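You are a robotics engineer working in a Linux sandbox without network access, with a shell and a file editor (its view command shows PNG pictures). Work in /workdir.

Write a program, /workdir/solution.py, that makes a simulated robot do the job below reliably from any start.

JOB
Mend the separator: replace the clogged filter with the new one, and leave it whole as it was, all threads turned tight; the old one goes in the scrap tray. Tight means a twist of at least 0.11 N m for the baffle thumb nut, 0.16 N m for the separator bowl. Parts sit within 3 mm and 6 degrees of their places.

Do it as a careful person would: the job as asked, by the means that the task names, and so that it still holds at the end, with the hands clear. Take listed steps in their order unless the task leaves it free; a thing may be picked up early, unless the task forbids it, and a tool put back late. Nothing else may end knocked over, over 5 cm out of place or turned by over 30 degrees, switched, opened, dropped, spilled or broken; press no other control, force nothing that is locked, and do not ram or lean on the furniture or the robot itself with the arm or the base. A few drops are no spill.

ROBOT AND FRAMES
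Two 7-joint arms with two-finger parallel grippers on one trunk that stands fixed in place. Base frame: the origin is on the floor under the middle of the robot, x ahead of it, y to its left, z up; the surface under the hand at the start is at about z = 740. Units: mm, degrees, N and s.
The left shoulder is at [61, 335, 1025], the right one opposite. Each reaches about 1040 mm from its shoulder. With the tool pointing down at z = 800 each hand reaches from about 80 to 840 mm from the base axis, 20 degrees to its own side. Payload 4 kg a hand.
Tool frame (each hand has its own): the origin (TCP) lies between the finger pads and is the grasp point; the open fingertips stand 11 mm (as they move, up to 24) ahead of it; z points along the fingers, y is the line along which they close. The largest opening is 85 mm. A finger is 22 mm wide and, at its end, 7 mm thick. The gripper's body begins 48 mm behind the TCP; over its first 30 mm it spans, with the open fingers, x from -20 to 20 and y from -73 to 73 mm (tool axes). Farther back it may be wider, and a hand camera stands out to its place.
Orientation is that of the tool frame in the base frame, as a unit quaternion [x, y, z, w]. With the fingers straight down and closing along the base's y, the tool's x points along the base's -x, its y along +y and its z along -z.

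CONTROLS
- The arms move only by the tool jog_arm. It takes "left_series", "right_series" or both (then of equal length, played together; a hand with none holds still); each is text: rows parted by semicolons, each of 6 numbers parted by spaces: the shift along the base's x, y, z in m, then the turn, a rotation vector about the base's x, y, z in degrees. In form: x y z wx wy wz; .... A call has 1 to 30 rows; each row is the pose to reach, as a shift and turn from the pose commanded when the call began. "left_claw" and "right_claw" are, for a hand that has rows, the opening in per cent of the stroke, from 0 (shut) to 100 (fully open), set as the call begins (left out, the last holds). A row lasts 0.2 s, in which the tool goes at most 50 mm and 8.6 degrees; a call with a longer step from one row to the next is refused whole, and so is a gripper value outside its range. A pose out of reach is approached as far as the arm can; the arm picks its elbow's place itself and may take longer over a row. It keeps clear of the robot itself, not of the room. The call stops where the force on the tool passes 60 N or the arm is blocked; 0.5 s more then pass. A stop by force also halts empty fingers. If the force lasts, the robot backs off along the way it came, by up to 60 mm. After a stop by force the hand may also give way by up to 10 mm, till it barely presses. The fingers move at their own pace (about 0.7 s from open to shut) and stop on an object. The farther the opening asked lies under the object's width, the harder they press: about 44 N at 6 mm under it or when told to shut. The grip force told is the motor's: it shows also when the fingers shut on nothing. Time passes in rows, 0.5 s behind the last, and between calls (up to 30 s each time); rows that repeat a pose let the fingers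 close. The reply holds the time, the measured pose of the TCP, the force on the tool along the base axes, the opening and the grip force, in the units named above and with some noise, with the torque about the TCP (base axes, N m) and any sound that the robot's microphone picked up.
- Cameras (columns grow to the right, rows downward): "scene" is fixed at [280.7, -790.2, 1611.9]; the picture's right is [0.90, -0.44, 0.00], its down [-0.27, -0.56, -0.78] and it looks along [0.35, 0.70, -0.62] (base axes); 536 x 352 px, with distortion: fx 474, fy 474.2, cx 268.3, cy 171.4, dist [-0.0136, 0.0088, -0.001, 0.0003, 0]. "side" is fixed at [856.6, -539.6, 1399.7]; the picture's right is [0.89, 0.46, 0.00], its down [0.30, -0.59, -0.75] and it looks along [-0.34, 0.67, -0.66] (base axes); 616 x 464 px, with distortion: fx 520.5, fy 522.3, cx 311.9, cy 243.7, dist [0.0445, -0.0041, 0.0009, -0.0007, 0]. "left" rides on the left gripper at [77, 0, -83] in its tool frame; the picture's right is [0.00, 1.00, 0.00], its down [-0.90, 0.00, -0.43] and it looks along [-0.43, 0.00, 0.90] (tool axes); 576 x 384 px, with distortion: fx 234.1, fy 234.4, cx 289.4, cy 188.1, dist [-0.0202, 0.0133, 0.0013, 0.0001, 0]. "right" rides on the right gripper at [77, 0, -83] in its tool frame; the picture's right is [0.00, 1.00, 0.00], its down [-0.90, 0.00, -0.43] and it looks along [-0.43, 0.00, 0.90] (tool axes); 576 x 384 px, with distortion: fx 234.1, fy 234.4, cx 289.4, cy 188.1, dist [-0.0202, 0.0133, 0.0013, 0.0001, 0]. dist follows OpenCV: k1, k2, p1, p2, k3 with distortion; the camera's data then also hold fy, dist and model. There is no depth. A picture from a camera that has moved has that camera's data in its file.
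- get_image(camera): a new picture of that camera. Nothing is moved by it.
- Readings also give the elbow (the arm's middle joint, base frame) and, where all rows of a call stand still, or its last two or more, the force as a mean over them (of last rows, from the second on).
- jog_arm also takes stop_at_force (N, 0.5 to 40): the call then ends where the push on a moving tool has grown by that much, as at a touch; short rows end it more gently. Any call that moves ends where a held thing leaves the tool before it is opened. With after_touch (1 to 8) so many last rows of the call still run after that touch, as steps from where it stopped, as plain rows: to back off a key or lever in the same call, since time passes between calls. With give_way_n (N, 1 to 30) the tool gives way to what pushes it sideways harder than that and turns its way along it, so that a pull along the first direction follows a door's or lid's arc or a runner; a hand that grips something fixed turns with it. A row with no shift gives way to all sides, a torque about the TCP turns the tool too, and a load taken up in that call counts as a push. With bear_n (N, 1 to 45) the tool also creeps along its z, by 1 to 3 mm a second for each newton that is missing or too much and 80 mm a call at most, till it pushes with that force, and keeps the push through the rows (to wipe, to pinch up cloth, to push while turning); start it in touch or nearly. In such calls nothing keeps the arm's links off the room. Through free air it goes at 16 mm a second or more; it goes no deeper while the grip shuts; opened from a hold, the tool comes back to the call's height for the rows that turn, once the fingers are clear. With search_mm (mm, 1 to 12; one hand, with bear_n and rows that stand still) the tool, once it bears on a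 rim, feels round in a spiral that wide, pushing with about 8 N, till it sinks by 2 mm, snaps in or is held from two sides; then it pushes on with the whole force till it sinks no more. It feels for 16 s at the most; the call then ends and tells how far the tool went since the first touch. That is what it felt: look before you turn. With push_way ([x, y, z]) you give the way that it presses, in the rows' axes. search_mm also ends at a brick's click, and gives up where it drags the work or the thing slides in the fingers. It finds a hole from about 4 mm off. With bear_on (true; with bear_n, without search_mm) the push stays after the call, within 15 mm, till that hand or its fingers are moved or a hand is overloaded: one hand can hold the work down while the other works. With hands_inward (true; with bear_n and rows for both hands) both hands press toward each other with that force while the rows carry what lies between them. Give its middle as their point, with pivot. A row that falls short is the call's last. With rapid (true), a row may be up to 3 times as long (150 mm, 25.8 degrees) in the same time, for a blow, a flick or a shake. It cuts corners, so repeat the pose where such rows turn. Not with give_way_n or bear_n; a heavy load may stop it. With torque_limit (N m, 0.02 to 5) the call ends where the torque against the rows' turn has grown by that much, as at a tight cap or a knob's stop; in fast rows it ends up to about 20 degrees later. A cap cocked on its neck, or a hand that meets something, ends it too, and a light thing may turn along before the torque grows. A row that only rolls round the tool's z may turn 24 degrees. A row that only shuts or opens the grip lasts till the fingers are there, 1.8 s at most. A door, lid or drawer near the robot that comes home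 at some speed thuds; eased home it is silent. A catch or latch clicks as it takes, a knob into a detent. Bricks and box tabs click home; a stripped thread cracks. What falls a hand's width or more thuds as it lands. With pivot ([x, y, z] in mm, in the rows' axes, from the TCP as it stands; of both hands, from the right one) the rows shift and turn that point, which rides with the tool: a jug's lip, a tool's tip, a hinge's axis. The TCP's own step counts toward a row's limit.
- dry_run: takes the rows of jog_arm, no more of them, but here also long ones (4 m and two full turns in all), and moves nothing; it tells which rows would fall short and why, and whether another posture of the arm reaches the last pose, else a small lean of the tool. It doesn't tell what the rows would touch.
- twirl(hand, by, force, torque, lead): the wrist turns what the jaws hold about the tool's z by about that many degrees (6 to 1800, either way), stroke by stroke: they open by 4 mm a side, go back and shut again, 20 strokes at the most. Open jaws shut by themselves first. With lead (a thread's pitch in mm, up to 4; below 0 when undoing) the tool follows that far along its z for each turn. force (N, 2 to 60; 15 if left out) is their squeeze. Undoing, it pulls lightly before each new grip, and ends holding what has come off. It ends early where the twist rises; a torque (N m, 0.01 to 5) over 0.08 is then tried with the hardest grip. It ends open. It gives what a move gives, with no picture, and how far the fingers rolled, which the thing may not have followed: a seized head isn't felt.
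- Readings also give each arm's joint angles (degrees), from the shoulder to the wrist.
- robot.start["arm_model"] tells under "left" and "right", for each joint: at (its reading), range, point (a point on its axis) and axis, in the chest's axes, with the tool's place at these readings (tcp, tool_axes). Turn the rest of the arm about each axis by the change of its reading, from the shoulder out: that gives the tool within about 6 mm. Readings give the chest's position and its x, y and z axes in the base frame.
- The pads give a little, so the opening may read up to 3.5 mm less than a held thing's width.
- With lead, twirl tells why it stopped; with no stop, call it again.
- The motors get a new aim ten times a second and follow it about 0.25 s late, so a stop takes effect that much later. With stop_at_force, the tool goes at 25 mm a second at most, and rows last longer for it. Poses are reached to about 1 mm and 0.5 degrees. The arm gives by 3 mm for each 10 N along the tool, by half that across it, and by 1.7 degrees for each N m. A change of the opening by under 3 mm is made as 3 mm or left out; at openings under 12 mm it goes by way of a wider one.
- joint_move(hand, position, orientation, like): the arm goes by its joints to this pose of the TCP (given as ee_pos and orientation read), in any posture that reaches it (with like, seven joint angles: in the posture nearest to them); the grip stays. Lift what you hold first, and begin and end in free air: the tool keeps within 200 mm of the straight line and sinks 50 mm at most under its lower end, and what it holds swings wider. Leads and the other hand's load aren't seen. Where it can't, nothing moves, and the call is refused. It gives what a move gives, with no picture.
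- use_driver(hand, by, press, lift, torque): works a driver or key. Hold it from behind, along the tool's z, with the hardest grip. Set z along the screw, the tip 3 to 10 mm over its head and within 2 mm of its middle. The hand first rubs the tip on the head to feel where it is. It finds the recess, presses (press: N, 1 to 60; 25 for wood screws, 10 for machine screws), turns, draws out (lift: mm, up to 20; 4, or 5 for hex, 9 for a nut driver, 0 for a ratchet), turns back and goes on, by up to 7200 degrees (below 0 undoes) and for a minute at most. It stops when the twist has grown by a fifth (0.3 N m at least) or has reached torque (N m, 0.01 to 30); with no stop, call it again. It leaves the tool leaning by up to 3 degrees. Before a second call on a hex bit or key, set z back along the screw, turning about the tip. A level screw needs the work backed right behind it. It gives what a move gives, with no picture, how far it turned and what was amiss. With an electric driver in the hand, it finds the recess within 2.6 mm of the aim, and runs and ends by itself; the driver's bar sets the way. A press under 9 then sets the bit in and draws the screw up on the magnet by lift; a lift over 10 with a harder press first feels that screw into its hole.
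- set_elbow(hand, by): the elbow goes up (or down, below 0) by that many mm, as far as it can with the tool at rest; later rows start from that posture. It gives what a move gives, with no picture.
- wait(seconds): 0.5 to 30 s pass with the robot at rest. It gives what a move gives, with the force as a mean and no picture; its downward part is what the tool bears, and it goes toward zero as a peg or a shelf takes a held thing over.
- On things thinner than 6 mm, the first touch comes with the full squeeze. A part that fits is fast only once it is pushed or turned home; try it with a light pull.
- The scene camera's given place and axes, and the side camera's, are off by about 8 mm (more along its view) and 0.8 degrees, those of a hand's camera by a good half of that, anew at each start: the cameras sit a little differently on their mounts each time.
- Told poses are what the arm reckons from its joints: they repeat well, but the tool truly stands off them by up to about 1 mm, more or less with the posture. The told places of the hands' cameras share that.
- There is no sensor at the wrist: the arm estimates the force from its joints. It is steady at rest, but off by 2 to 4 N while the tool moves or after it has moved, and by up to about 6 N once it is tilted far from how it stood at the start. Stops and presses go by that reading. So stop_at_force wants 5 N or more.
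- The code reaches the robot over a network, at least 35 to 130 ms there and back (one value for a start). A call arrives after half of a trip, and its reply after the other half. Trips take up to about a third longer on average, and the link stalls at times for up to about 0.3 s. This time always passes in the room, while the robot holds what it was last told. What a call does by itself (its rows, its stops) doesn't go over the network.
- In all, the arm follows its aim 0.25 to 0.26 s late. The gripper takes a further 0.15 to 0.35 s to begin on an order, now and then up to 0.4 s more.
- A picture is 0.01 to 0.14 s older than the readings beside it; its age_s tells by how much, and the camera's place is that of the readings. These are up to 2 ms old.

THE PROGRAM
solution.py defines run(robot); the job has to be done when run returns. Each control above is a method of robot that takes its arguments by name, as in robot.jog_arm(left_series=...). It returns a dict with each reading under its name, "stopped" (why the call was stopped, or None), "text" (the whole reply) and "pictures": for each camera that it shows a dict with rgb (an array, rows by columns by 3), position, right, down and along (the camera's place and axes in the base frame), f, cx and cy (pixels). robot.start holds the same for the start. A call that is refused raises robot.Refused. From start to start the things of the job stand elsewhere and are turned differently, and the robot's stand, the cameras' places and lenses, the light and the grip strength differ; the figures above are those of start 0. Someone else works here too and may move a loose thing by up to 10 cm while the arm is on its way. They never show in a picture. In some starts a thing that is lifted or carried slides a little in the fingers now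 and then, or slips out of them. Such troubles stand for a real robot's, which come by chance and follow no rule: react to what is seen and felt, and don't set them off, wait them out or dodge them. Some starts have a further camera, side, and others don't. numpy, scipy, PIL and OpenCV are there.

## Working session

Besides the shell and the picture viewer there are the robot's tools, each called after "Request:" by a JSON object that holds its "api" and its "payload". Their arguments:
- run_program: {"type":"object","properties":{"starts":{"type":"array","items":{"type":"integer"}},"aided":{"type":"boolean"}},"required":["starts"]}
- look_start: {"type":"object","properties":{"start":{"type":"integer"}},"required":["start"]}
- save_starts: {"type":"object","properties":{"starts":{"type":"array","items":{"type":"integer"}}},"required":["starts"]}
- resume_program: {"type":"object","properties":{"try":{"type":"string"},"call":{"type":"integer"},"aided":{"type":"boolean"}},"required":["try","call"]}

Start 0 reads:
clock: 0.0
left_ee_pos: [436.5, 145.8, 1081.0]
left_orientation: [0.0, 1.0, 0.0, 0.0]
left_force: [0.0, 0.0, 0.0]
left_torque: [0.0, 0.0, 0.0]
left_finger_gap: 85.1
left_finger_force: 0.0
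left_joint angles: [8.6, 16.5, -23.9, 82.1, 6.7, 82.8, 147.5]
left_elbow: [176.1, 318.2, 1428.9]
right_ee_pos: [423.6, -179.7, 1077.4]
right_orientation: [0.0, 1.0, 0.001, 0.001]
right_force: [0.0, 0.0, 0.0]
right_torque: [0.0, 0.0, 0.0]
right_finger_gap: 85.1
right_finger_force: 0.0
right_joint angles: [-14.0, 17.0, -48.8, 86.7, 12.8, 82.0, 144.7]
right_elbow: [173.1, -365.8, 1428.9]
chest position: [0.1, -0.0, 1024.8]
chest axes: [[1.0, 0.0004, 0.0], [-0.0004, 1.0, 0.0], [0.0, 0.0, 1.0]]
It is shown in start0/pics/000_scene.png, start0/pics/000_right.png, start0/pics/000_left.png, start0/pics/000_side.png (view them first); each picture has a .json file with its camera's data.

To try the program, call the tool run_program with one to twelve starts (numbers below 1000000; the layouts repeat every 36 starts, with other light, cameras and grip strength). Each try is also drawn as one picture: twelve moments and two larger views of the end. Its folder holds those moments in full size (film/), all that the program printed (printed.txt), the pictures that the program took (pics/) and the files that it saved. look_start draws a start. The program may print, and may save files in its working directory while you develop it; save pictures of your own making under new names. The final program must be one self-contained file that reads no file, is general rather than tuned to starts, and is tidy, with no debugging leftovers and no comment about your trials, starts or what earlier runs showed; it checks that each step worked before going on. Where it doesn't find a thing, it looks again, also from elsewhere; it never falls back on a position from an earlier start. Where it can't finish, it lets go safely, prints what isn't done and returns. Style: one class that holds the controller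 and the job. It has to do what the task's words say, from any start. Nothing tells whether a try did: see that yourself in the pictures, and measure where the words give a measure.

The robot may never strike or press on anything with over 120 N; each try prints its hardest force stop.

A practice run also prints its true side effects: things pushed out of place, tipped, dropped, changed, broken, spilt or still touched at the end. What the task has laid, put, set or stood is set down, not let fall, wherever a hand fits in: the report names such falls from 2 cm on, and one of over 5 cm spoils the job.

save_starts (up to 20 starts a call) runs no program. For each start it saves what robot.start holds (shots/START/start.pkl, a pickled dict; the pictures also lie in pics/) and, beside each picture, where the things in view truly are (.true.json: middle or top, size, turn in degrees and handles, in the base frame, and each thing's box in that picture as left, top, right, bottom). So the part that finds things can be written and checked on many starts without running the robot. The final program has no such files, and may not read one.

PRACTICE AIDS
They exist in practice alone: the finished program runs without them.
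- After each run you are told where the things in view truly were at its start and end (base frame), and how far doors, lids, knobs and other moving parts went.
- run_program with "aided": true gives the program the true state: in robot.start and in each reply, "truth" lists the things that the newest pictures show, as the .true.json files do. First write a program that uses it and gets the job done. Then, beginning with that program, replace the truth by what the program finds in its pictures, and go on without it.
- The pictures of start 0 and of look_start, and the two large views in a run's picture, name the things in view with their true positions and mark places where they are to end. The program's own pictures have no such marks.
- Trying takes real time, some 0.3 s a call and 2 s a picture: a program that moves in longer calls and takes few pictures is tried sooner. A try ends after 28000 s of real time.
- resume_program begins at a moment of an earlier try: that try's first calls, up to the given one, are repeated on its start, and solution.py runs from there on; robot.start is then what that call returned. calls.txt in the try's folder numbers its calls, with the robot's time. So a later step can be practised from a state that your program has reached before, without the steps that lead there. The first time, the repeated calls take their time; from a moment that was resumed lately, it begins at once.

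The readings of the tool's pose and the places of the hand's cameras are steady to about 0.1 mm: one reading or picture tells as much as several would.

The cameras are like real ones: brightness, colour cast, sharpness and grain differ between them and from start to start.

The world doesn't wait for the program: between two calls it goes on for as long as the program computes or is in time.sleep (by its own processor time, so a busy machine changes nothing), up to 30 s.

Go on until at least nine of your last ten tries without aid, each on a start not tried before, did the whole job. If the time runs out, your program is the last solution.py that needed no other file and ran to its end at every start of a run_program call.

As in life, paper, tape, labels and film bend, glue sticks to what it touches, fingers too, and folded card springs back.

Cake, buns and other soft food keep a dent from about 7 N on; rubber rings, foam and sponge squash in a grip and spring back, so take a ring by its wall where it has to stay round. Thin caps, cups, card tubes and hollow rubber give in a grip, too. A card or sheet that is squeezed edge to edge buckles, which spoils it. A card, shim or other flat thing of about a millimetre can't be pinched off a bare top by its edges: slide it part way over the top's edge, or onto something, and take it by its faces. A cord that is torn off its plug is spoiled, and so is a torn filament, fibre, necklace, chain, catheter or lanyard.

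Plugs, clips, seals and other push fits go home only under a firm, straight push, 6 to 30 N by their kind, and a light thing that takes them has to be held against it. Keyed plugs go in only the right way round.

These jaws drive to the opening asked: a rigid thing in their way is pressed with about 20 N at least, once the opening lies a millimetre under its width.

```bash
cd /workdir; ls -laR . | head -50; cat start0/pics/*.json; nproc; python3 -V; pip list 2>/dev/null
```

```text
.:
total 16
drwxr-xr-x  4 agent agent 4096 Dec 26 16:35 .
drwxr-xr-x 22 root  root  4096 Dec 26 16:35 ..
drwxr-xr-x  2 agent agent 4096 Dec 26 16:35 pics
drwxr-xr-x  3 agent agent 4096 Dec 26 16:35 start0

./pics:
total 8
drwxr-xr-x 2 agent agent 4096 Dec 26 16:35 .
drwxr-xr-x 4 agent agent 4096 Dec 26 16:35 ..

./start0:
total 12
drwxr-xr-x 3 agent agent 4096 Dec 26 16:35 .
drwxr-xr-x 4 agent agent 4096 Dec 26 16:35 ..
drwxr-xr-x 2 agent agent 4096 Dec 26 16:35 pics

./start0/pics:
total 1128
drwxr-xr-x 2 agent agent   4096 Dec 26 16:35 .
drwxr-xr-x 3 agent agent   4096 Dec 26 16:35 ..
-rw-r--r-- 1 agent agent    271 Jan  1  1970 000_left.json
-rw-r--r-- 1 agent agent 256809 Jan  1  1970 000_left.png
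-rw-r--r-- 1 agent agent    268 Jan  1  1970 000_right.json
-rw-r--r-- 1 agent agent 243469 Jan  1  1970 000_right.png
-rw-r--r-- 1 agent agent    272 Jan  1  1970 000_scene.json
-rw-r--r-- 1 agent agent 243504 Jan  1  1970 000_scene.png
-rw-r--r-- 1 agent agent    275 Jan  1  1970 000_side.json
-rw-r--r-- 1 agent agent 380296 Jan  1  1970 000_side.png
{"position": [359.4, 145.5, 1163.8], "right": [-0.0014, 1.0, 0.0015], "down": [0.9031, 0.0006, 0.4293], "along": [0.4293, 0.0019, -0.9031], "f": 234.1, "cx": 289.4, "cy": 188.1, "fy": 234.4, "dist": [-0.0202, 0.0133, 0.0013, 0.0001, 0], "model": "radial", "age_s": 0.048}{"position": [346.6, -178.7, 1161.0], "right": [-0.0009, 1.0, 0.003], "down": [0.9028, -0.0005, 0.43], "along": [0.43, 0.0031, -0.9028], "f": 234.1, "cx": 289.4, "cy": 188.1, "fy": 234.4, "dist": [-0.0202, 0.0133, 0.0013, 0.0001, 0], "model": "radial", "age_s": 0.042}{"position": [280.7, -790.2, 1611.9], "right": [0.8975, -0.441, 0.0], "down": [-0.2743, -0.5582, -0.783], "along": [0.3453, 0.7028, -0.622], "f": 474.0, "cx": 268.3, "cy": 171.4, "fy": 474.2, "dist": [-0.0136, 0.0088, -0.001, 0.0003, 0], "model": "radial", "age_s": 0.047}{"position": [856.6, -539.6, 1399.7], "right": [0.8898, 0.4564, 0.0], "down": [0.3018, -0.5884, -0.7501], "along": [-0.3423, 0.6674, -0.6613], "f": 520.5, "cx": 311.9, "cy": 243.7, "fy": 522.3, "dist": [0.0445, -0.0041, 0.0009, -0.0007, 0], "model": "radial", "age_s": 0.032}2
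Python 3.13.15
```

View /workdir/start0/pics/000_scene.png

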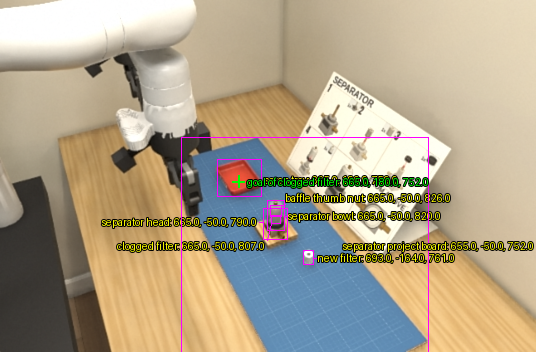

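View /workdir/start0/pics/000_side.png

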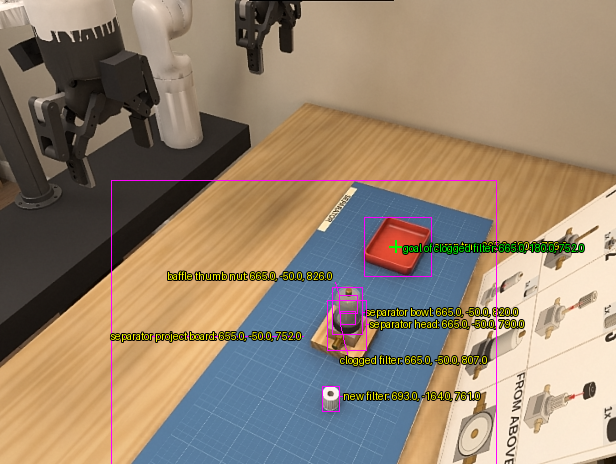

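View /workdir/start0/pics/000_left.png

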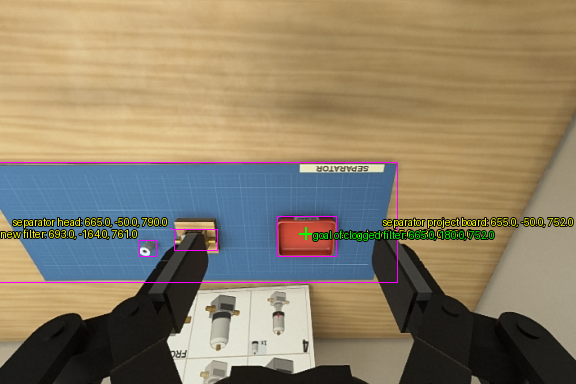

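View /workdir/start0/pics/000_right.png

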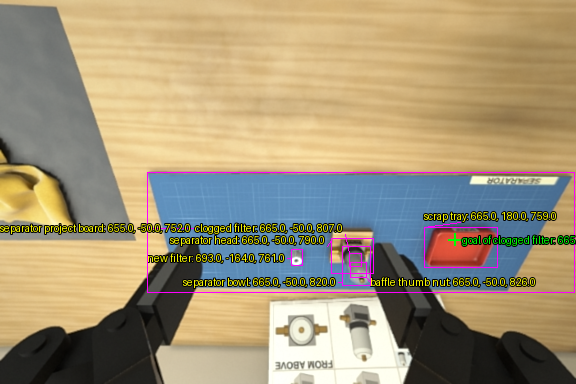

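Request:
{"api": "save_starts", "payload": {"starts": [0,1,2,3,4,5,6,7,8,9,10,11,12,13,14,15,16,17,18,19]}}

```text
shots/0: start.pkl, pics/000_scene.true.json, pics/000_right.true.json, pics/000_left.true.json, pics/000_side.true.json
shots/1: start.pkl, pics/000_scene.true.json, pics/000_right.true.json, pics/000_left.true.json, pics/000_side.true.json
shots/2: start.pkl, pics/000_scene.true.json, pics/000_right.true.json, pics/000_left.true.json, pics/000_side.true.json
shots/3: start.pkl, pics/000_scene.true.json, pics/000_right.true.json, pics/000_left.true.json, pics/000_side.true.json
shots/4: start.pkl, pics/000_scene.true.json, pics/000_right.true.json, pics/000_left.true.json, pics/000_side.true.json
shots/5: start.pkl, pics/000_scene.true.json, pics/000_right.true.json, pics/000_left.true.json, pics/000_side.true.json
shots/6: start.pkl, pics/000_scene.true.json, pics/000_right.true.json, pics/000_left.true.json, pics/000_side.true.json
shots/7: start.pkl, pics/000_scene.true.json, pics/000_right.true.json, pics/000_left.true.json, pics/000_side.true.json
shots/8: start.pkl, pics/000_scene.true.json, pics/000_right.true.json, pics/000_left.true.json, pics/000_side.true.json
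shots/9: start.pkl, pics/000_scene.true.json, pics/000_right.true.json, pics/000_left.true.json, pics/000_side.true.json
shots/10: start.pkl, pics/000_scene.true.json, pics/000_right.true.json, pics/000_left.true.json, pics/000_side.true.json
shots/11: start.pkl, pics/000_scene.true.json, pics/000_right.true.json, pics/000_left.true.json, pics/000_side.true.json
shots/12: start.pkl, pics/000_scene.true.json, pics/000_right.true.json, pics/000_left.true.json, pics/000_side.true.json
shots/13: start.pkl, pics/000_scene.true.json, pics/000_right.true.json, pics/000_left.true.json, pics/000_side.true.json
shots/14: start.pkl, pics/000_scene.true.json, pics/000_right.true.json, pics/000_left.true.json, pics/000_side.true.json
shots/15: start.pkl, pics/000_scene.true.json, pics/000_right.true.json, pics/000_left.true.json, pics/000_side.true.json
shots/16: start.pkl, pics/000_scene.true.json, pics/000_right.true.json, pics/000_left.true.json, pics/000_side.true.json
shots/17: start.pkl, pics/000_scene.true.json, pics/000_right.true.json, pics/000_left.true.json, pics/000_side.true.json
shots/18: start.pkl, pics/000_scene.true.json, pics/000_right.true.json, pics/000_left.true.json, pics/000_side.true.json
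shots/19: start.pkl, pics/000_scene.true.json, pics/000_right.true.json, pics/000_left.true.json, pics/000_side.true.json
```

```bash
cd /workdir; ls -R shots | head -40; cat shots/0/pics/*side*.true.json
```

```text
shots:
0
1
10
11
12
13
14
15
16
17
18
19
2
3
4
5
6
7
8
9

shots/0:
pics
start.pkl

shots/0/pics:
000_left.json
000_left.png
000_left.true.json
000_right.json
000_right.png
000_right.true.json
000_scene.json
000_scene.png
000_scene.true.json
000_side.json
000_side.png
000_side.true.json

{"time_s": 0.0, "things": [{"name": "new filter", "centre": [693.0, -164.0, 761.0], "size": [22.0, 22.0, 26.0], "yaw": 58.0, "tilt": 0, "foot_top_z": [748.0, 774.0], "box": [322, 386, 339, 411]}, {"name": "baffle thumb nut", "centre": [665.0, -50.0, 826.0], "size": [26.0, 26.0, 12.0], "yaw": -90.0, "tilt": 0, "foot_top_z": [820.0, 832.0], "box": [339, 295, 357, 313]}, {"name": "separator bowl", "centre": [665.0, -50.0, 820.0], "size": [43.0, 43.0, 71.0], "yaw": -90.0, "tilt": 0, "foot_top_z": [784.0, 855.0], "box": [332, 287, 362, 334]}, {"name": "clogged filter", "centre": [665.0, -50.0, 807.0], "size": [22.0, 22.0, 26.0], "yaw": -90.0, "tilt": 0, "foot_top_z": [794.0, 820.0], "box": [340, 312, 355, 324]}, {"name": "trap scrap", "top": [665.0, 180.0, 752.0], "size": [114.0, 84.0], "yaw": -90.0}, {"name": "scrap tray", "centre": [665.0, 180.0, 759.0], "size": [120.0, 90.0, 22.0], "yaw": -90.0, "tilt": 0, "foot_top_z": [748.0, 770.0], "box": [364, 217, 431, 276]}, {"name": "separator head", "centre": [665.0, -50.0, 790.0], "size": [86.0, 44.0, 84.0], "yaw": -90.0, "tilt": 0, "foot_top_z": [748.0, 832.0], "box": [327, 300, 366, 350]}, {"name": "separator project board", "centre": [655.0, -50.0, 752.0], "size": [800.0, 300.0, 24.0], "yaw": -90.0, "tilt": 0, "foot_top_z": [740.0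, 764.0], "box": [111, 180, 496, 489]}]}
```

Request:
{"api": "save_starts", "payload": {"starts": [20,21,22,23,24,25,26,27,28,29,30,31,32,33,34,35,36,37,38,39]}}

```text
shots/20: start.pkl, pics/000_scene.true.json, pics/000_right.true.json, pics/000_left.true.json, pics/000_side.true.json
shots/21: start.pkl, pics/000_scene.true.json, pics/000_right.true.json, pics/000_left.true.json, pics/000_side.true.json
shots/22: start.pkl, pics/000_scene.true.json, pics/000_right.true.json, pics/000_left.true.json, pics/000_side.true.json
shots/23: start.pkl, pics/000_scene.true.json, pics/000_right.true.json, pics/000_left.true.json, pics/000_side.true.json
shots/24: start.pkl, pics/000_scene.true.json, pics/000_right.true.json, pics/000_left.true.json, pics/000_side.true.json
shots/25: start.pkl, pics/000_scene.true.json, pics/000_right.true.json, pics/000_left.true.json, pics/000_side.true.json
shots/26: start.pkl, pics/000_scene.true.json, pics/000_right.true.json, pics/000_left.true.json, pics/000_side.true.json
shots/27: start.pkl, pics/000_scene.true.json, pics/000_right.true.json, pics/000_left.true.json, pics/000_side.true.json
shots/28: start.pkl, pics/000_scene.true.json, pics/000_right.true.json, pics/000_left.true.json, pics/000_side.true.json
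shots/29: start.pkl, pics/000_scene.true.json, pics/000_right.true.json, pics/000_left.true.json, pics/000_side.true.json
shots/30: start.pkl, pics/000_scene.true.json, pics/000_right.true.json, pics/000_left.true.json, pics/000_side.true.json
shots/31: start.pkl, pics/000_scene.true.json, pics/000_right.true.json, pics/000_left.true.json, pics/000_side.true.json
shots/32: start.pkl, pics/000_scene.true.json, pics/000_right.true.json, pics/000_left.true.json, pics/000_side.true.json
shots/33: start.pkl, pics/000_scene.true.json, pics/000_right.true.json, pics/000_left.true.json, pics/000_side.true.json
shots/34: start.pkl, pics/000_scene.true.json, pics/000_right.true.json, pics/000_left.true.json, pics/000_side.true.json
shots/35: start.pkl, pics/000_scene.true.json, pics/000_right.true.json, pics/000_left.true.json, pics/000_side.true.json
shots/36: start.pkl, pics/000_scene.true.json, pics/000_right.true.json, pics/000_left.true.json, pics/000_side.true.json
shots/37: start.pkl, pics/000_scene.true.json, pics/000_right.true.json, pics/000_left.true.json, pics/000_side.true.json
shots/38: start.pkl, pics/000_scene.true.json, pics/000_right.true.json, pics/000_left.true.json, pics/000_side.true.json
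shots/39: start.pkl, pics/000_scene.true.json, pics/000_right.true.json, pics/000_left.true.json, pics/000_side.true.json
```

```bash
cd /workdir; cat > tools.py <<'E'
import json,glob,pickle,numpy as np
def truth(s):
    T={}
    for f in glob.glob(f'shots/{s}/pics/*.true.json'):
        for t in json.load(open(f))['things']:
            T[t['name']]=t
    return T
def start(s):
    return pickle.load(open(f'shots/{s}/start.pkl','rb'))
E
python3 -c "
from tools import *
d=start(0)
for k,v in d.items():
    if k!='pictures': print(k,v)
print({k:(v if k!='rgb' else v.shape) for k,v in d['pictures']['left'].items()})
for s in range(40):
    T=truth(s); d=start(s)
    print(s, list(d['pictures']), d['left_ee_pos'], d['right_ee_pos'],d['chest position'])
    for n,t in T.items():
        if n in('trap scrap',): continue
        print('    ',n,t.get('centre'),t['size'],t['yaw'],t.get('tilt'))
" | head -150
```

```text
stopped None
text clock: 0.0
left_ee_pos: [436.5, 145.8, 1081.0]
left_orientation: [0.0, 1.0, 0.0, 0.0]
left_force: [0.0, 0.0, 0.0]
left_torque: [0.0, 0.0, 0.0]
left_finger_gap: 85.1
left_finger_force: 0.0
left_joint angles: [8.6, 16.5, -23.9, 82.1, 6.7, 82.8, 147.5]
left_elbow: [176.1, 318.2, 1428.9]
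right_ee_pos: [423.6, -179.7, 1077.4]
right_orientation: [0.0, 1.0, 0.001, 0.001]
right_force: [0.0, 0.0, 0.0]
right_torque: [0.0, 0.0, 0.0]
right_finger_gap: 85.1
right_finger_force: 0.0
right_joint angles: [-14.0, 17.0, -48.8, 86.7, 12.8, 82.0, 144.7]
right_elbow: [173.1, -365.8, 1428.9]
chest position: [0.1, -0.0, 1024.8]
chest axes: [[1.0, 0.0004, 0.0], [-0.0004, 1.0, 0.0], [0.0, 0.0, 1.0]]
clock 0.0
left_ee_pos [436.5, 145.8, 1081.0]
left_orientation [0.0, 1.0, 0.0, 0.0]
left_force [0.0, 0.0, 0.0]
left_torque [0.0, 0.0, 0.0]
left_finger_gap 85.1
left_finger_force 0.0
left_joint angles [8.6, 16.5, -23.9, 82.1, 6.7, 82.8, 147.5]
left_elbow [176.1, 318.2, 1428.9]
right_ee_pos [423.6, -179.7, 1077.4]
right_orientation [0.0, 1.0, 0.001, 0.001]
right_force [0.0, 0.0, 0.0]
right_torque [0.0, 0.0, 0.0]
right_finger_gap 85.1
right_finger_force 0.0
right_joint angles [-14.0, 17.0, -48.8, 86.7, 12.8, 82.0, 144.7]
right_elbow [173.1, -365.8, 1428.9]
chest position [0.1, -0.0, 1024.8]
chest axes [[1.0, 0.0004, 0.0], [-0.0004, 1.0, 0.0], [0.0, 0.0, 1.0]]
arm_model {'left': {'at': [8.58, 16.5, -23.9, 82.06, 6.66, 82.84, 147.54], 'range': [[-175.0, 175.0], [-126.0, 126.0], [-175.0, 175.0], [2.0, 145.0], [-175.0, 175.0], [-117.0, 117.0], [-175.0, 175.0]], 'point': [[60.0, 330.0, -128.4], [60.8, 335.3, 0.0], [120.8, 332.7, 201.7], [176.6, 318.4, 404.2], [347.8, 202.1, 378.9], [436.4, 145.6, 365.7], [436.3, 145.4, 198.3]], 'axis': [[0.0, 0.0, -1.0], [0.1491, 0.9888, 0.0], [0.2808, -0.0424, 0.9588], [0.5205, 0.846, -0.1151], [0.8374, -0.5322, -0.1246], [0.5364, 0.844, 0.0], [0.0001, 0.0, -1.0]], 'slides': [False, False, False, False, False, False, False], 'tcp': [436.4, 145.4, 56.2], 'tool_axes': [[-1.0, -0.0004, -0.0001], [-0.0004, 1.0, 0.0], [0.0001, 0.0, -1.0]]}, 'right': {'at': [-13.96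, 16.96, -48.8, 86.73, 12.78, 82.01, 144.65], 'range': [[-175.0, 175.0], [-126.0, 126.0], [-175.0, 175.0], [2.0, 145.0], [-175.0, 175.0], [-117.0, 117.0], [-175.0, 175.0]], 'point': [[60.0, -330.0, -128.4], [58.7, -335.2, 0.0], [116.7, -356.2, 201.2], [172.8, -365.8, 403.9], [337.8, -241.2, 376.7], [423.2, -180.3, 362.1], [423.4, -180.0, 194.7]], 'axis': [[0.0, 0.0, 1.0], [0.2413, 0.9705, 0.0], [-0.2831, 0.0704, -0.9565], [-0.5395, 0.8129, 0.2195], [-0.8078, -0.5732, 0.1372], [-0.5786, 0.8156, 0.0003], [-0.0013, -0.0013, 1.0]], 'slides': [False, False, False, False, False, False, False], 'tcp': [423.5, -179.8, 52.6], 'tool_axes': [[-1.0, -0.0001, -0.0013], [-0.0001, 1.0, 0.0013], [0.0013, 0.0013, -1.0]]}}
{'position': array([ 359.4,  145.5, 1163.8]), 'right': array([-0.0014,  1.    ,  0.0015]), 'down': array([9.031e-01, 6.000e-04, 4.293e-01]), 'along': array([ 0.4293,  0.0019, -0.9031]), 'f': 234.1, 'cx': 289.4, 'cy': 188.1, 'fy': 234.4, 'dist': array([-0.0202,  0.0133,  0.0013,  0.0001,  0.    ]), 'model': 'radial', 'age_s': 0.048, 'rgb': (384, 576, 3)}
0 ['scene', 'right', 'left', 'side'] [436.5, 145.8, 1081.0] [423.6, -179.7, 1077.4] [0.1, -0.0, 1024.8]
     new filter [693.0, -164.0, 761.0] [22.0, 22.0, 26.0] 58.0 0
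     baffle thumb nut [665.0, -50.0, 826.0] [26.0, 26.0, 12.0] -90.0 0
     separator bowl [665.0, -50.0, 820.0] [43.0, 43.0, 71.0] -90.0 0
     clogged filter [665.0, -50.0, 807.0] [22.0, 22.0, 26.0] -90.0 0
     scrap tray [665.0, 180.0, 759.0] [120.0, 90.0, 22.0] -90.0 0
     separator head [665.0, -50.0, 790.0] [86.0, 44.0, 84.0] -90.0 0
     separator project board [655.0, -50.0, 752.0] [800.0, 300.0, 24.0] -90.0 0
1 ['scene', 'right', 'left', 'side'] [442.2, 124.9, 1039.8] [448.2, -307.8, 1050.3] [0.1, 0.1, 1024.9]
     new filter [645.0, -240.0, 761.0] [22.0, 22.0, 26.0] -147.0 0
     baffle thumb nut [665.0, -150.0, 826.0] [26.0, 26.0, 12.0] -90.0 0
     separator bowl [665.0, -150.0, 820.0] [43.0, 43.0, 71.0] -90.0 0
     clogged filter [665.0, -150.0, 807.0] [22.0, 22.0, 26.0] -90.0 0
     scrap tray [665.0, 80.0, 759.0] [120.0, 90.0, 22.0] -90.0 0
     separator head [665.0, -150.0, 790.0] [86.0, 44.0, 84.0] -90.0 0
     separator project board [655.0, -150.0, 752.0] [800.0, 300.0, 24.0] -90.0 0
2 ['scene', 'right', 'left', 'side'] [446.3, 109.2, 1036.0] [402.8, -222.4, 1100.4] [-0.1, 0.3, 1024.8]
     new filter [699.0, -308.0, 761.0] [22.0, 22.0, 26.0] -21.0 0
     baffle thumb nut [715.0, -100.0, 826.0] [26.0, 26.0, 12.0] -90.0 0
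     separator bowl [715.0, -100.0, 820.0] [43.0, 43.0, 71.0] -90.0 0
     clogged filter [715.0, -100.0, 807.0] [22.0, 22.0, 26.0] -90.0 0
     scrap tray [715.0, 130.0, 759.0] [120.0, 90.0, 22.0] -90.0 0
     separator head [715.0, -100.0, 790.0] [86.0, 44.0, 84.0] -90.0 0
     separator project board [705.0, -100.0, 752.0] [800.0, 300.0, 24.0] -90.0 0
3 ['scene', 'right', 'left', 'side'] [450.0, 94.6, 1045.5] [489.0, -373.8, 1088.3] [0.1, -0.1, 1024.8]
     new filter [748.0, -313.0, 761.0] [22.0, 22.0, 26.0] 71.0 0
     baffle thumb nut [715.0, -150.0, 826.0] [26.0, 26.0, 12.0] -90.0 0
     separator bowl [715.0, -150.0, 820.0] [43.0, 43.0, 71.0] -90.0 0
     clogged filter [715.0, -150.0, 807.0] [22.0, 22.0, 26.0] -90.0 0
     scrap tray [715.0, 80.0, 759.0] [120.0, 90.0, 22.0] -90.0 0
4 ['scene', 'right', 'left', 'side'] [448.4, 99.3, 1108.2] [397.5, -230.2, 1108.7] [0.1, -0.0, 1024.8]
     new filter [682.0, -142.0, 761.0] [22.0, 22.0, 26.0] 15.0 0
     baffle thumb nut [615.0, -100.0, 826.0] [26.0, 26.0, 12.0] -90.0 0
     separator bowl [615.0, -100.0, 820.0] [43.0, 43.0, 71.0] -90.0 0
     clogged filter [615.0, -100.0, 807.0] [22.0, 22.0, 26.0] -90.0 0
     scrap tray [615.0, 130.0, 759.0] [120.0, 90.0, 22.0] -90.0 0
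     separator head [615.0, -100.0, 790.0] [86.0, 44.0, 84.0] -90.0 0
     separator project board [605.0, -100.0, 752.0] [800.0, 300.0, 24.0] -90.0 0
5 ['scene', 'right', 'left', 'side'] [439.3, 321.0, 1051.0] [451.0, -89.0, 1070.3] [0.2, 0.1, 1024.7]
     new filter [714.0, 50.0, 761.0] [22.0, 22.0, 26.0] -76.0 0
     baffle thumb nut [615.0, 50.0, 826.0] [26.0, 26.0, 12.0] -90.0 0
     separator bowl [615.0, 50.0, 820.0] [43.0, 43.0, 71.0] -90.0 0
     clogged filter [615.0, 50.0, 807.0] [22.0, 22.0, 26.0] -90.0 0
     scrap tray [615.0, 280.0, 759.0] [120.0, 90.0, 22.0] -90.0 0
     separator head [615.0, 50.0, 790.0] [86.0, 44.0, 84.0] -90.0 0
     separator project board [605.0, 50.0, 752.0] [800.0, 300.0, 24.0] -90.0 0
6 ['scene', 'right', 'left', 'side'] [440.5, 134.3, 1060.9] [507.2, -345.3, 1023.5] [-0.1, -0.1, 1024.8]
     new filter [767.0, -262.0, 761.0] [22.0, 22.0, 26.0] 150.0 0
     baffle thumb nut [715.0, -100.0, 826.0] [26.0, 26.0, 12.0] -90.0 0
     separator bowl [715.0, -100.0, 820.0] [43.0, 43.0, 71.0] -90.0 0
     clogged filter [715.0, -100.0, 807.0] [22.0, 22.0, 26.0] -90.0 0
     separator head [715.0, -100.0, 790.0] [86.0, 44.0, 84.0] -90.0 0
     scrap tray [715.0, 130.0, 759.0] [120.0, 90.0, 22.0] -90.0 0
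     separator project board [705.0, -100.0, 752.0] [800.0, 300.0, 24.0] -90.0 0
7 ['scene', 'right', 'left', 'side'] [429.2, 164.1, 1096.8] [496.2, -221.2, 1045.1] [-0.0, -0.0, 1024.7]
     new filter [677.0, -14.0, 761.0] [22.0, 22.0, 26.0] 134.0 0
     baffle thumb nut [615.0, 0.0, 826.0] [26.0, 26.0, 12.0] -90.0 0
     separator bowl [615.0, 0.0, 820.0] [43.0, 43.0, 71.0] -90.0 0
     clogged filter [615.0, 0.0, 807.0] [22.0, 22.0, 26.0] -90.0 0
     separator head [615.0, 0.0, 790.0] [86.0, 44.0, 84.0] -90.0 0
     separator project board [605.0, 0.0, 752.0] [800.0, 300.0, 24.0] -90.0 0
     scrap tray [615.0, 230.0, 759.0] [120.0, 90.0, 22.0] -90.0 0
8 ['scene', 'right', 'left', 'side'] [494.5, 224.8, 1017.2] [503.5, -204.7, 1025.4] [-0.0, 0.1, 1024.7]
     new filter [672.0, -27.0, 761.0] [22.0, 22.0, 26.0] 80.0 0
     baffle thumb nut [715.0, -100.0, 826.0] [26.0, 26.0, 12.0] -90.0 0
     separator bowl [715.0, -100.0, 820.0] [43.0, 43.0, 71.0] -90.0 0
     clogged filter [715.0, -100.0, 807.0] [22.0, 22.0, 26.0] -90.0 0
     separator head [715.0, -100.0, 790.0] [86.0, 44.0, 84.0] -90.0 0
     scrap tray [715.0, 130.0, 759.0] [120.0, 90.0, 22.0] -90.0 0
     separator project board [705.0, -100.0, 752.0] [800.0, 300.0, 24.0] -90.0 0
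9 ['scene', 'right', 'left', 'side'] [444.3, 119.8, 1082.4] [467.0, -279.9, 1097.8] [0.1, 0.1, 1024.8]
     new filter [713.0, -155.0, 761.0] [22.0, 22.0, 26.0] -108.0 0
     baffle thumb nut [665.0, -50.0, 826.0] [26.0, 26.0, 12.0] -90.0 0
     separator bowl [665.0, -50.0, 820.0] [43.0, 43.0, 71.0] -90.0 0
     clogged filter [665.0, -50.0, 807.0] [22.0, 22.0, 26.0] -90.0 0
     scrap tray [665.0, 180.0, 759.0] [120.0, 90.0, 22.0] -90.0 0
     separator head [665.0, -50.0, 790.0] [86.0, 44.0, 84.0] -90.0 0
     separator project board [655.0, -50.0, 752.0] [800.0, 300.0, 24.0] -90.0 0
10 ['scene', 'right', 'left', 'side'] [420.6, 186.2, 1099.3] [498.6, -214.9, 1010.5] [0.1, 0.2, 1025.0]
     new filter [699.0, -101.0, 761.0] [22.0, 22.0, 26.0] -77.0 0
     baffle thumb nut [615.0, 0.0, 826.0] [26.0, 26.0, 12.0] -90.0 0
     separator bowl [615.0, 0.0, 820.0] [43.0, 43.0, 71.0] -90.0 0
     clogged filter [615.0, 0.0, 807.0] [22.0, 22.0, 26.0] -90.0 0
     separator head [615.0, 0.0, 790.0] [86.0, 44.0, 84.0] -90.0 0
     separator project board [605.0, 0.0, 752.0] [800.0, 300.0, 24.0] -90.0 0
     scrap tray [615.0, 230.0, 759.0] [120.0, 90.0, 22.0] -90.0 0
11 ['scene', 'right', 'left', 'side'] [518.3, 164.3, 1021.4] [452.4, -300.9, 1075.5] [-0.0, -0.2, 1024.8]
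     new filter [737.0, -242.0, 761.0] [22.0, 22.0, 26.0] -40.0 0
     baffle thumb nut [715.0, -100.0, 826.0] [26.0, 26.0, 12.0] -90.0 0
     separator bowl [715.0, -100.0, 820.0] [43.0, 43.0, 71.0] -90.0 0
     clogged filter [715.0, -100.0, 807.0] [22.0, 22.0, 26.0] -90.0 0
     scrap tray [715.0, 130.0, 759.0] [120.0, 90.0, 22.0] -90.0 0
     separator head [715.0, -100.0, 790.0] [86.0, 44.0, 84.0] -90.0 0
     separator project board [705.0, -100.0, 752.0] [800.0, 300.0, 24.0] -90.0 0
12 ['scene', 'right', 'left', 'side'] [438.4, 139.6, 1071.6] [459.2, -290.9, 1018.0] [-0.1, 0.1, 1024.8]
     new filter [613.0, -34.0, 761.0] [22.0, 22.0, 26.0] -51.0 0
     baffle thumb nut [665.0, -100.0, 826.0] [26.0, 26.0, 12.0] -90.0 0
     separator bowl [665.0, -100.0, 820.0] [43.0, 43.0, 71.0] -90.0 0
     clogged filter [665.0, -100.0, 807.0] [22.0, 22.0, 26.0] -90.0 0
     separator head [665.0, -100.0, 790.0] [86.0, 44.0, 84.0] -90.0 0
     separator project board [655.0, -100.0, 752.0] [800.0, 300.0, 24.0] -90.0 0
     scrap tray [665.0, 130.0, 759.0] [120.0, 90.0, 22.0] -90.0 0
13 ['scene', 'right', 'left', 'side'] [433.7, 152.4, 1072.2] [470.3, -273.2, 1074.3] [-0.0, 0.1, 1024.8]
     new filter [674.0, -224.0, 761.0] [22.0, 22.0, 26.0] 41.0 0
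     baffle thumb nut [665.0, -50.0, 826.0] [26.0, 26.0, 12.0] -90.0 0
     separator bowl [665.0, -50.0, 820.0] [43.0, 43.0, 71.0] -90.0 0
     clogged filter [665.0, -50.0, 807.0] [22.0, 22.0, 26.0] -90.0 0
     scrap tray [665.0, 180.0, 759.0] [120.0, 90.0, 22.0] -90.0 0
     separator head [665.0, -50.0, 790.0] [86.0, 44.0, 84.0] -90.0 0Traceback (most recent call last):
  File "<string>", line 12, in <module>
    print('    ',n,t.get('centre'),t['size'],t['yaw'],t.get('tilt'))
    ~~~~~^^^^^^^^^^^^^^^^^^^^^^^^^^^^^^^^^^^^^^^^^^^^^^^^^^^^^^^^^^^
BrokenPipeError: [Errno 32] Broken pipe
```

```bash
cd /workdir; python3 -c "
from tools import *
for s in range(40):
    T=truth(s); d=start(s)
    g=lambda n:(T[n]['centre'] if n in T else None)
    h=g('separator bowl'); f=g('new filter')
    print(s, len(d['pictures']), 'sep',h,T['separator bowl']['yaw'],'new',f,np.subtract(f,h)[:2] if f else None,'tray',g('scrap tray'),T.get('scrap tray',{}).get('yaw'), [n for n in T if n not in('new filter','baffle thumb nut','separator bowl','clogged filter','scrap tray','separator head','separator project board','trap scrap')], d['pictures']['scene']['position'])
"
python3 -c "
from PIL import Image
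ims=[Image.open(f'/workdir/shots/{s}/pics/000_scene.png') for s in range(12)]
W=Image.new('RGB',(536*3,352*4))
for i,m in enumerate(ims): W.paste(m,(536*(i%3),352*(i//3)))
W.save('/tmp/a.png')
ims=[Image.open(f'/workdir/shots/{s}/pics/000_right.png') for s in range(12)]
W=Image.new('RGB',(576*3,384*4))
for i,m in enumerate(ims): W.paste(m,(576*(i%3),384*(i//3)))
W.save('/tmp/b.png')
"
```

```text
0 4 sep [665.0, -50.0, 820.0] -90.0 new [693.0, -164.0, 761.0] [  28. -114.] tray [665.0, 180.0, 759.0] -90.0 [] [ 280.7 -790.2 1611.9]
1 4 sep [665.0, -150.0, 820.0] -90.0 new [645.0, -240.0, 761.0] [-20. -90.] tray [665.0, 80.0, 759.0] -90.0 [] [ 424.  -665.2 1448.5]
2 4 sep [715.0, -100.0, 820.0] -90.0 new [699.0, -308.0, 761.0] [ -16. -208.] tray [715.0, 130.0, 759.0] -90.0 [] [ 341.3   11.4 1660.1]
3 4 sep [715.0, -150.0, 820.0] -90.0 new [748.0, -313.0, 761.0] [  33. -163.] tray [715.0, 80.0, 759.0] -90.0 [] [ 205.7 -954.5 1551.2]
4 4 sep [615.0, -100.0, 820.0] -90.0 new [682.0, -142.0, 761.0] [ 67. -42.] tray [615.0, 130.0, 759.0] -90.0 [] [ 111.7 -789.  1687.2]
5 4 sep [615.0, 50.0, 820.0] -90.0 new [714.0, 50.0, 761.0] [99.  0.] tray [615.0, 280.0, 759.0] -90.0 [] [ 378.6 -504.  1362.9]
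6 4 sep [715.0, -100.0, 820.0] -90.0 new [767.0, -262.0, 761.0] [  52. -162.] tray [715.0, 130.0, 759.0] -90.0 [] [ 479.5  346.1 1554.7]
7 4 sep [615.0, 0.0, 820.0] -90.0 new [677.0, -14.0, 761.0] [ 62. -14.] tray [615.0, 230.0, 759.0] -90.0 [] [ 113.3  463.5 1357.4]
8 4 sep [715.0, -100.0, 820.0] -90.0 new [672.0, -27.0, 761.0] [-43.  73.] tray [715.0, 130.0, 759.0] -90.0 [] [ 361.9 -737.2 1811.8]
9 4 sep [665.0, -50.0, 820.0] -90.0 new [713.0, -155.0, 761.0] [  48. -105.] tray [665.0, 180.0, 759.0] -90.0 [] [ 451.4 -616.8 1414.5]
10 4 sep [615.0, 0.0, 820.0] -90.0 new [699.0, -101.0, 761.0] [  84. -101.] tray [615.0, 230.0, 759.0] -90.0 [] [ 270.6  501.4 1456.7]
11 4 sep [715.0, -100.0, 820.0] -90.0 new [737.0, -242.0, 761.0] [  22. -142.] tray [715.0, 130.0, 759.0] -90.0 [] [ 941.6 -517.9 1531.3]
12 4 sep [665.0, -100.0, 820.0] -90.0 new [613.0, -34.0, 761.0] [-52.  66.] tray [665.0, 130.0, 759.0] -90.0 [] [ 425.  -705.4 1422.6]
13 4 sep [665.0, -50.0, 820.0] -90.0 new [674.0, -224.0, 761.0] [   9. -174.] tray [665.0, 180.0, 759.0] -90.0 [] [ 341.6 -895.  1582.8]
14 4 sep [615.0, 0.0, 820.0] -90.0 new [681.0, -140.0, 761.0] [  66. -140.] tray [615.0, 230.0, 759.0] -90.0 ['separator leaflet'] [ 105.1 -832.6 1495.1]
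15 4 sep [665.0, -100.0, 820.0] -90.0 new [638.0, -18.0, 761.0] [-27.  82.] tray [665.0, 130.0, 759.0] -90.0 [] [ 489.6  441.3 1520.2]
16 4 sep [665.0, -100.0, 820.0] -90.0 new [616.0, -13.0, 761.0] [-49.  87.] tray [665.0, 130.0, 759.0] -90.0 [] [ 343.9  472.8 1486.4]
17 4 sep [715.0, -100.0, 820.0] -90.0 new [788.0, -110.0, 761.0] [ 73. -10.] tray [715.0, 130.0, 759.0] -90.0 [] [ 435.3 -646.3 1301.8]
18 4 sep [665.0, -50.0, 820.0] -90.0 new [612.0, -106.0, 761.0] [-53. -56.] tray [665.0, 180.0, 759.0] -90.0 [] [ 523.2 -694.4 1347.5]
19 4 sep [665.0, 0.0, 820.0] -90.0 new [745.0, 41.0, 761.0] [80. 41.] tray [665.0, 230.0, 759.0] -90.0 [] [ 377.5 -846.  1605. ]
20 4 sep [665.0, -50.0, 820.0] -90.0 new [730.0, -192.0, 761.0] [  65. -142.] tray [665.0, 180.0, 759.0] -90.0 [] [ 503.1 -649.1 1337.1]
21 4 sep [665.0, -100.0, 820.0] -90.0 new [744.0, -185.0, 761.0] [ 79. -85.] tray [665.0, 130.0, 759.0] -90.0 [] [ 441.3 -606.6 1442. ]
22 4 sep [665.0, 0.0, 820.0] -90.0 new [759.0, 19.0, 761.0] [94. 19.] tray [665.0, 230.0, 759.0] -90.0 [] [ 501.9  569.8 1496.1]
23 4 sep [665.0, -50.0, 820.0] -90.0 new [669.0, -138.0, 761.0] [  4. -88.] tray [665.0, 180.0, 759.0] -90.0 [] [ 329.  -591.3 1298.8]
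24 4 sep [615.0, 0.0, 820.0] -90.0 new [675.0, -127.0, 761.0] [  60. -127.] tray [615.0, 230.0, 759.0] -90.0 [] [ 871.3  523.2 1504. ]
25 4 sep [665.0, -100.0, 820.0] -90.0 new [677.0, -235.0, 761.0] [  12. -135.] tray [665.0, 130.0, 759.0] -90.0 [] [ 886.6  447.4 1485.3]
26 4 sep [615.0, -50.0, 820.0] -90.0 new [573.0, -199.0, 761.0] [ -42. -149.] tray [615.0, 180.0, 759.0] -90.0 ['separator leaflet'] [ 786.9  457.3 1560.2]
27 4 sep [715.0, -150.0, 820.0] -90.0 new [708.0, -299.0, 761.0] [  -7. -149.] tray [715.0, 80.0, 759.0] -90.0 [] [ 439.  -718.  1350.1]
28 4 sep [615.0, 0.0, 820.0] -90.0 new [651.0, -220.0, 761.0] [  36. -220.] tray [615.0, 230.0, 759.0] -90.0 [] [ 387.9 -564.1 1374.7]
29 4 sep [715.0, -100.0, 820.0] -90.0 new [794.0, -113.0, 761.0] [ 79. -13.] tray [715.0, 130.0, 759.0] -90.0 [] [ 365.5  452.8 1463.8]
30 4 sep [615.0, 50.0, 820.0] -90.0 new [689.0, -47.0, 761.0] [ 74. -97.] tray [615.0, 280.0, 759.0] -90.0 [] [ 170.5 -691.4 1600.1]
31 4 sep [715.0, -100.0, 820.0] -90.0 new [797.0, -170.0, 761.0] [ 82. -70.] tray [715.0, 130.0, 759.0] -90.0 [] [ 256.  -768.4 1708.3]
32 4 sep [615.0, -50.0, 820.0] -90.0 new [636.0, -232.0, 761.0] [  21. -182.] tray [615.0, 180.0, 759.0] -90.0 [] [ 449.6 -621.6 1337.1]
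33 4 sep [615.0, -150.0, 820.0] -90.0 new [623.0, -208.0, 761.0] [  8. -58.] tray [615.0, 80.0, 759.0] -90.0 [] [ 717.1 -626.8 1489.1]
34 4 sep [615.0, -50.0, 820.0] -90.0 new [628.0, -265.0, 761.0] [  13. -215.] tray [615.0, 180.0, 759.0] -90.0 [] [  763.4 -1116.6  1968.1]
35 4 sep [715.0, 50.0, 820.0] -90.0 new [728.0, -71.0, 761.0] [  13. -121.] tray [715.0, 280.0, 759.0] -90.0 [] [ 346.2  599.1 1468. ]
36 4 sep [665.0, -50.0, 820.0] -90.0 new [693.0, -164.0, 761.0] [  28. -114.] tray [665.0, 180.0, 759.0] -90.0 [] [ 409.3 -955.  1472.8]
37 4 sep [665.0, -150.0, 820.0] -90.0 new [645.0, -240.0, 761.0] [-20. -90.] tray [665.0, 80.0, 759.0] -90.0 [] [ 398.1 -694.5 1399.2]
38 4 sep [715.0, -100.0, 820.0] -90.0 new [699.0, -308.0, 761.0] [ -16. -208.] tray [715.0, 130.0, 759.0] -90.0 [] [ 528.5 -655.7 1467.7]
39 4 sep [715.0, -150.0, 820.0] -90.0 new [748.0, -313.0, 761.0] [  33. -163.] tray [715.0, 80.0, 759.0] -90.0 [] [ 437.6  401.2 1494.3]
```

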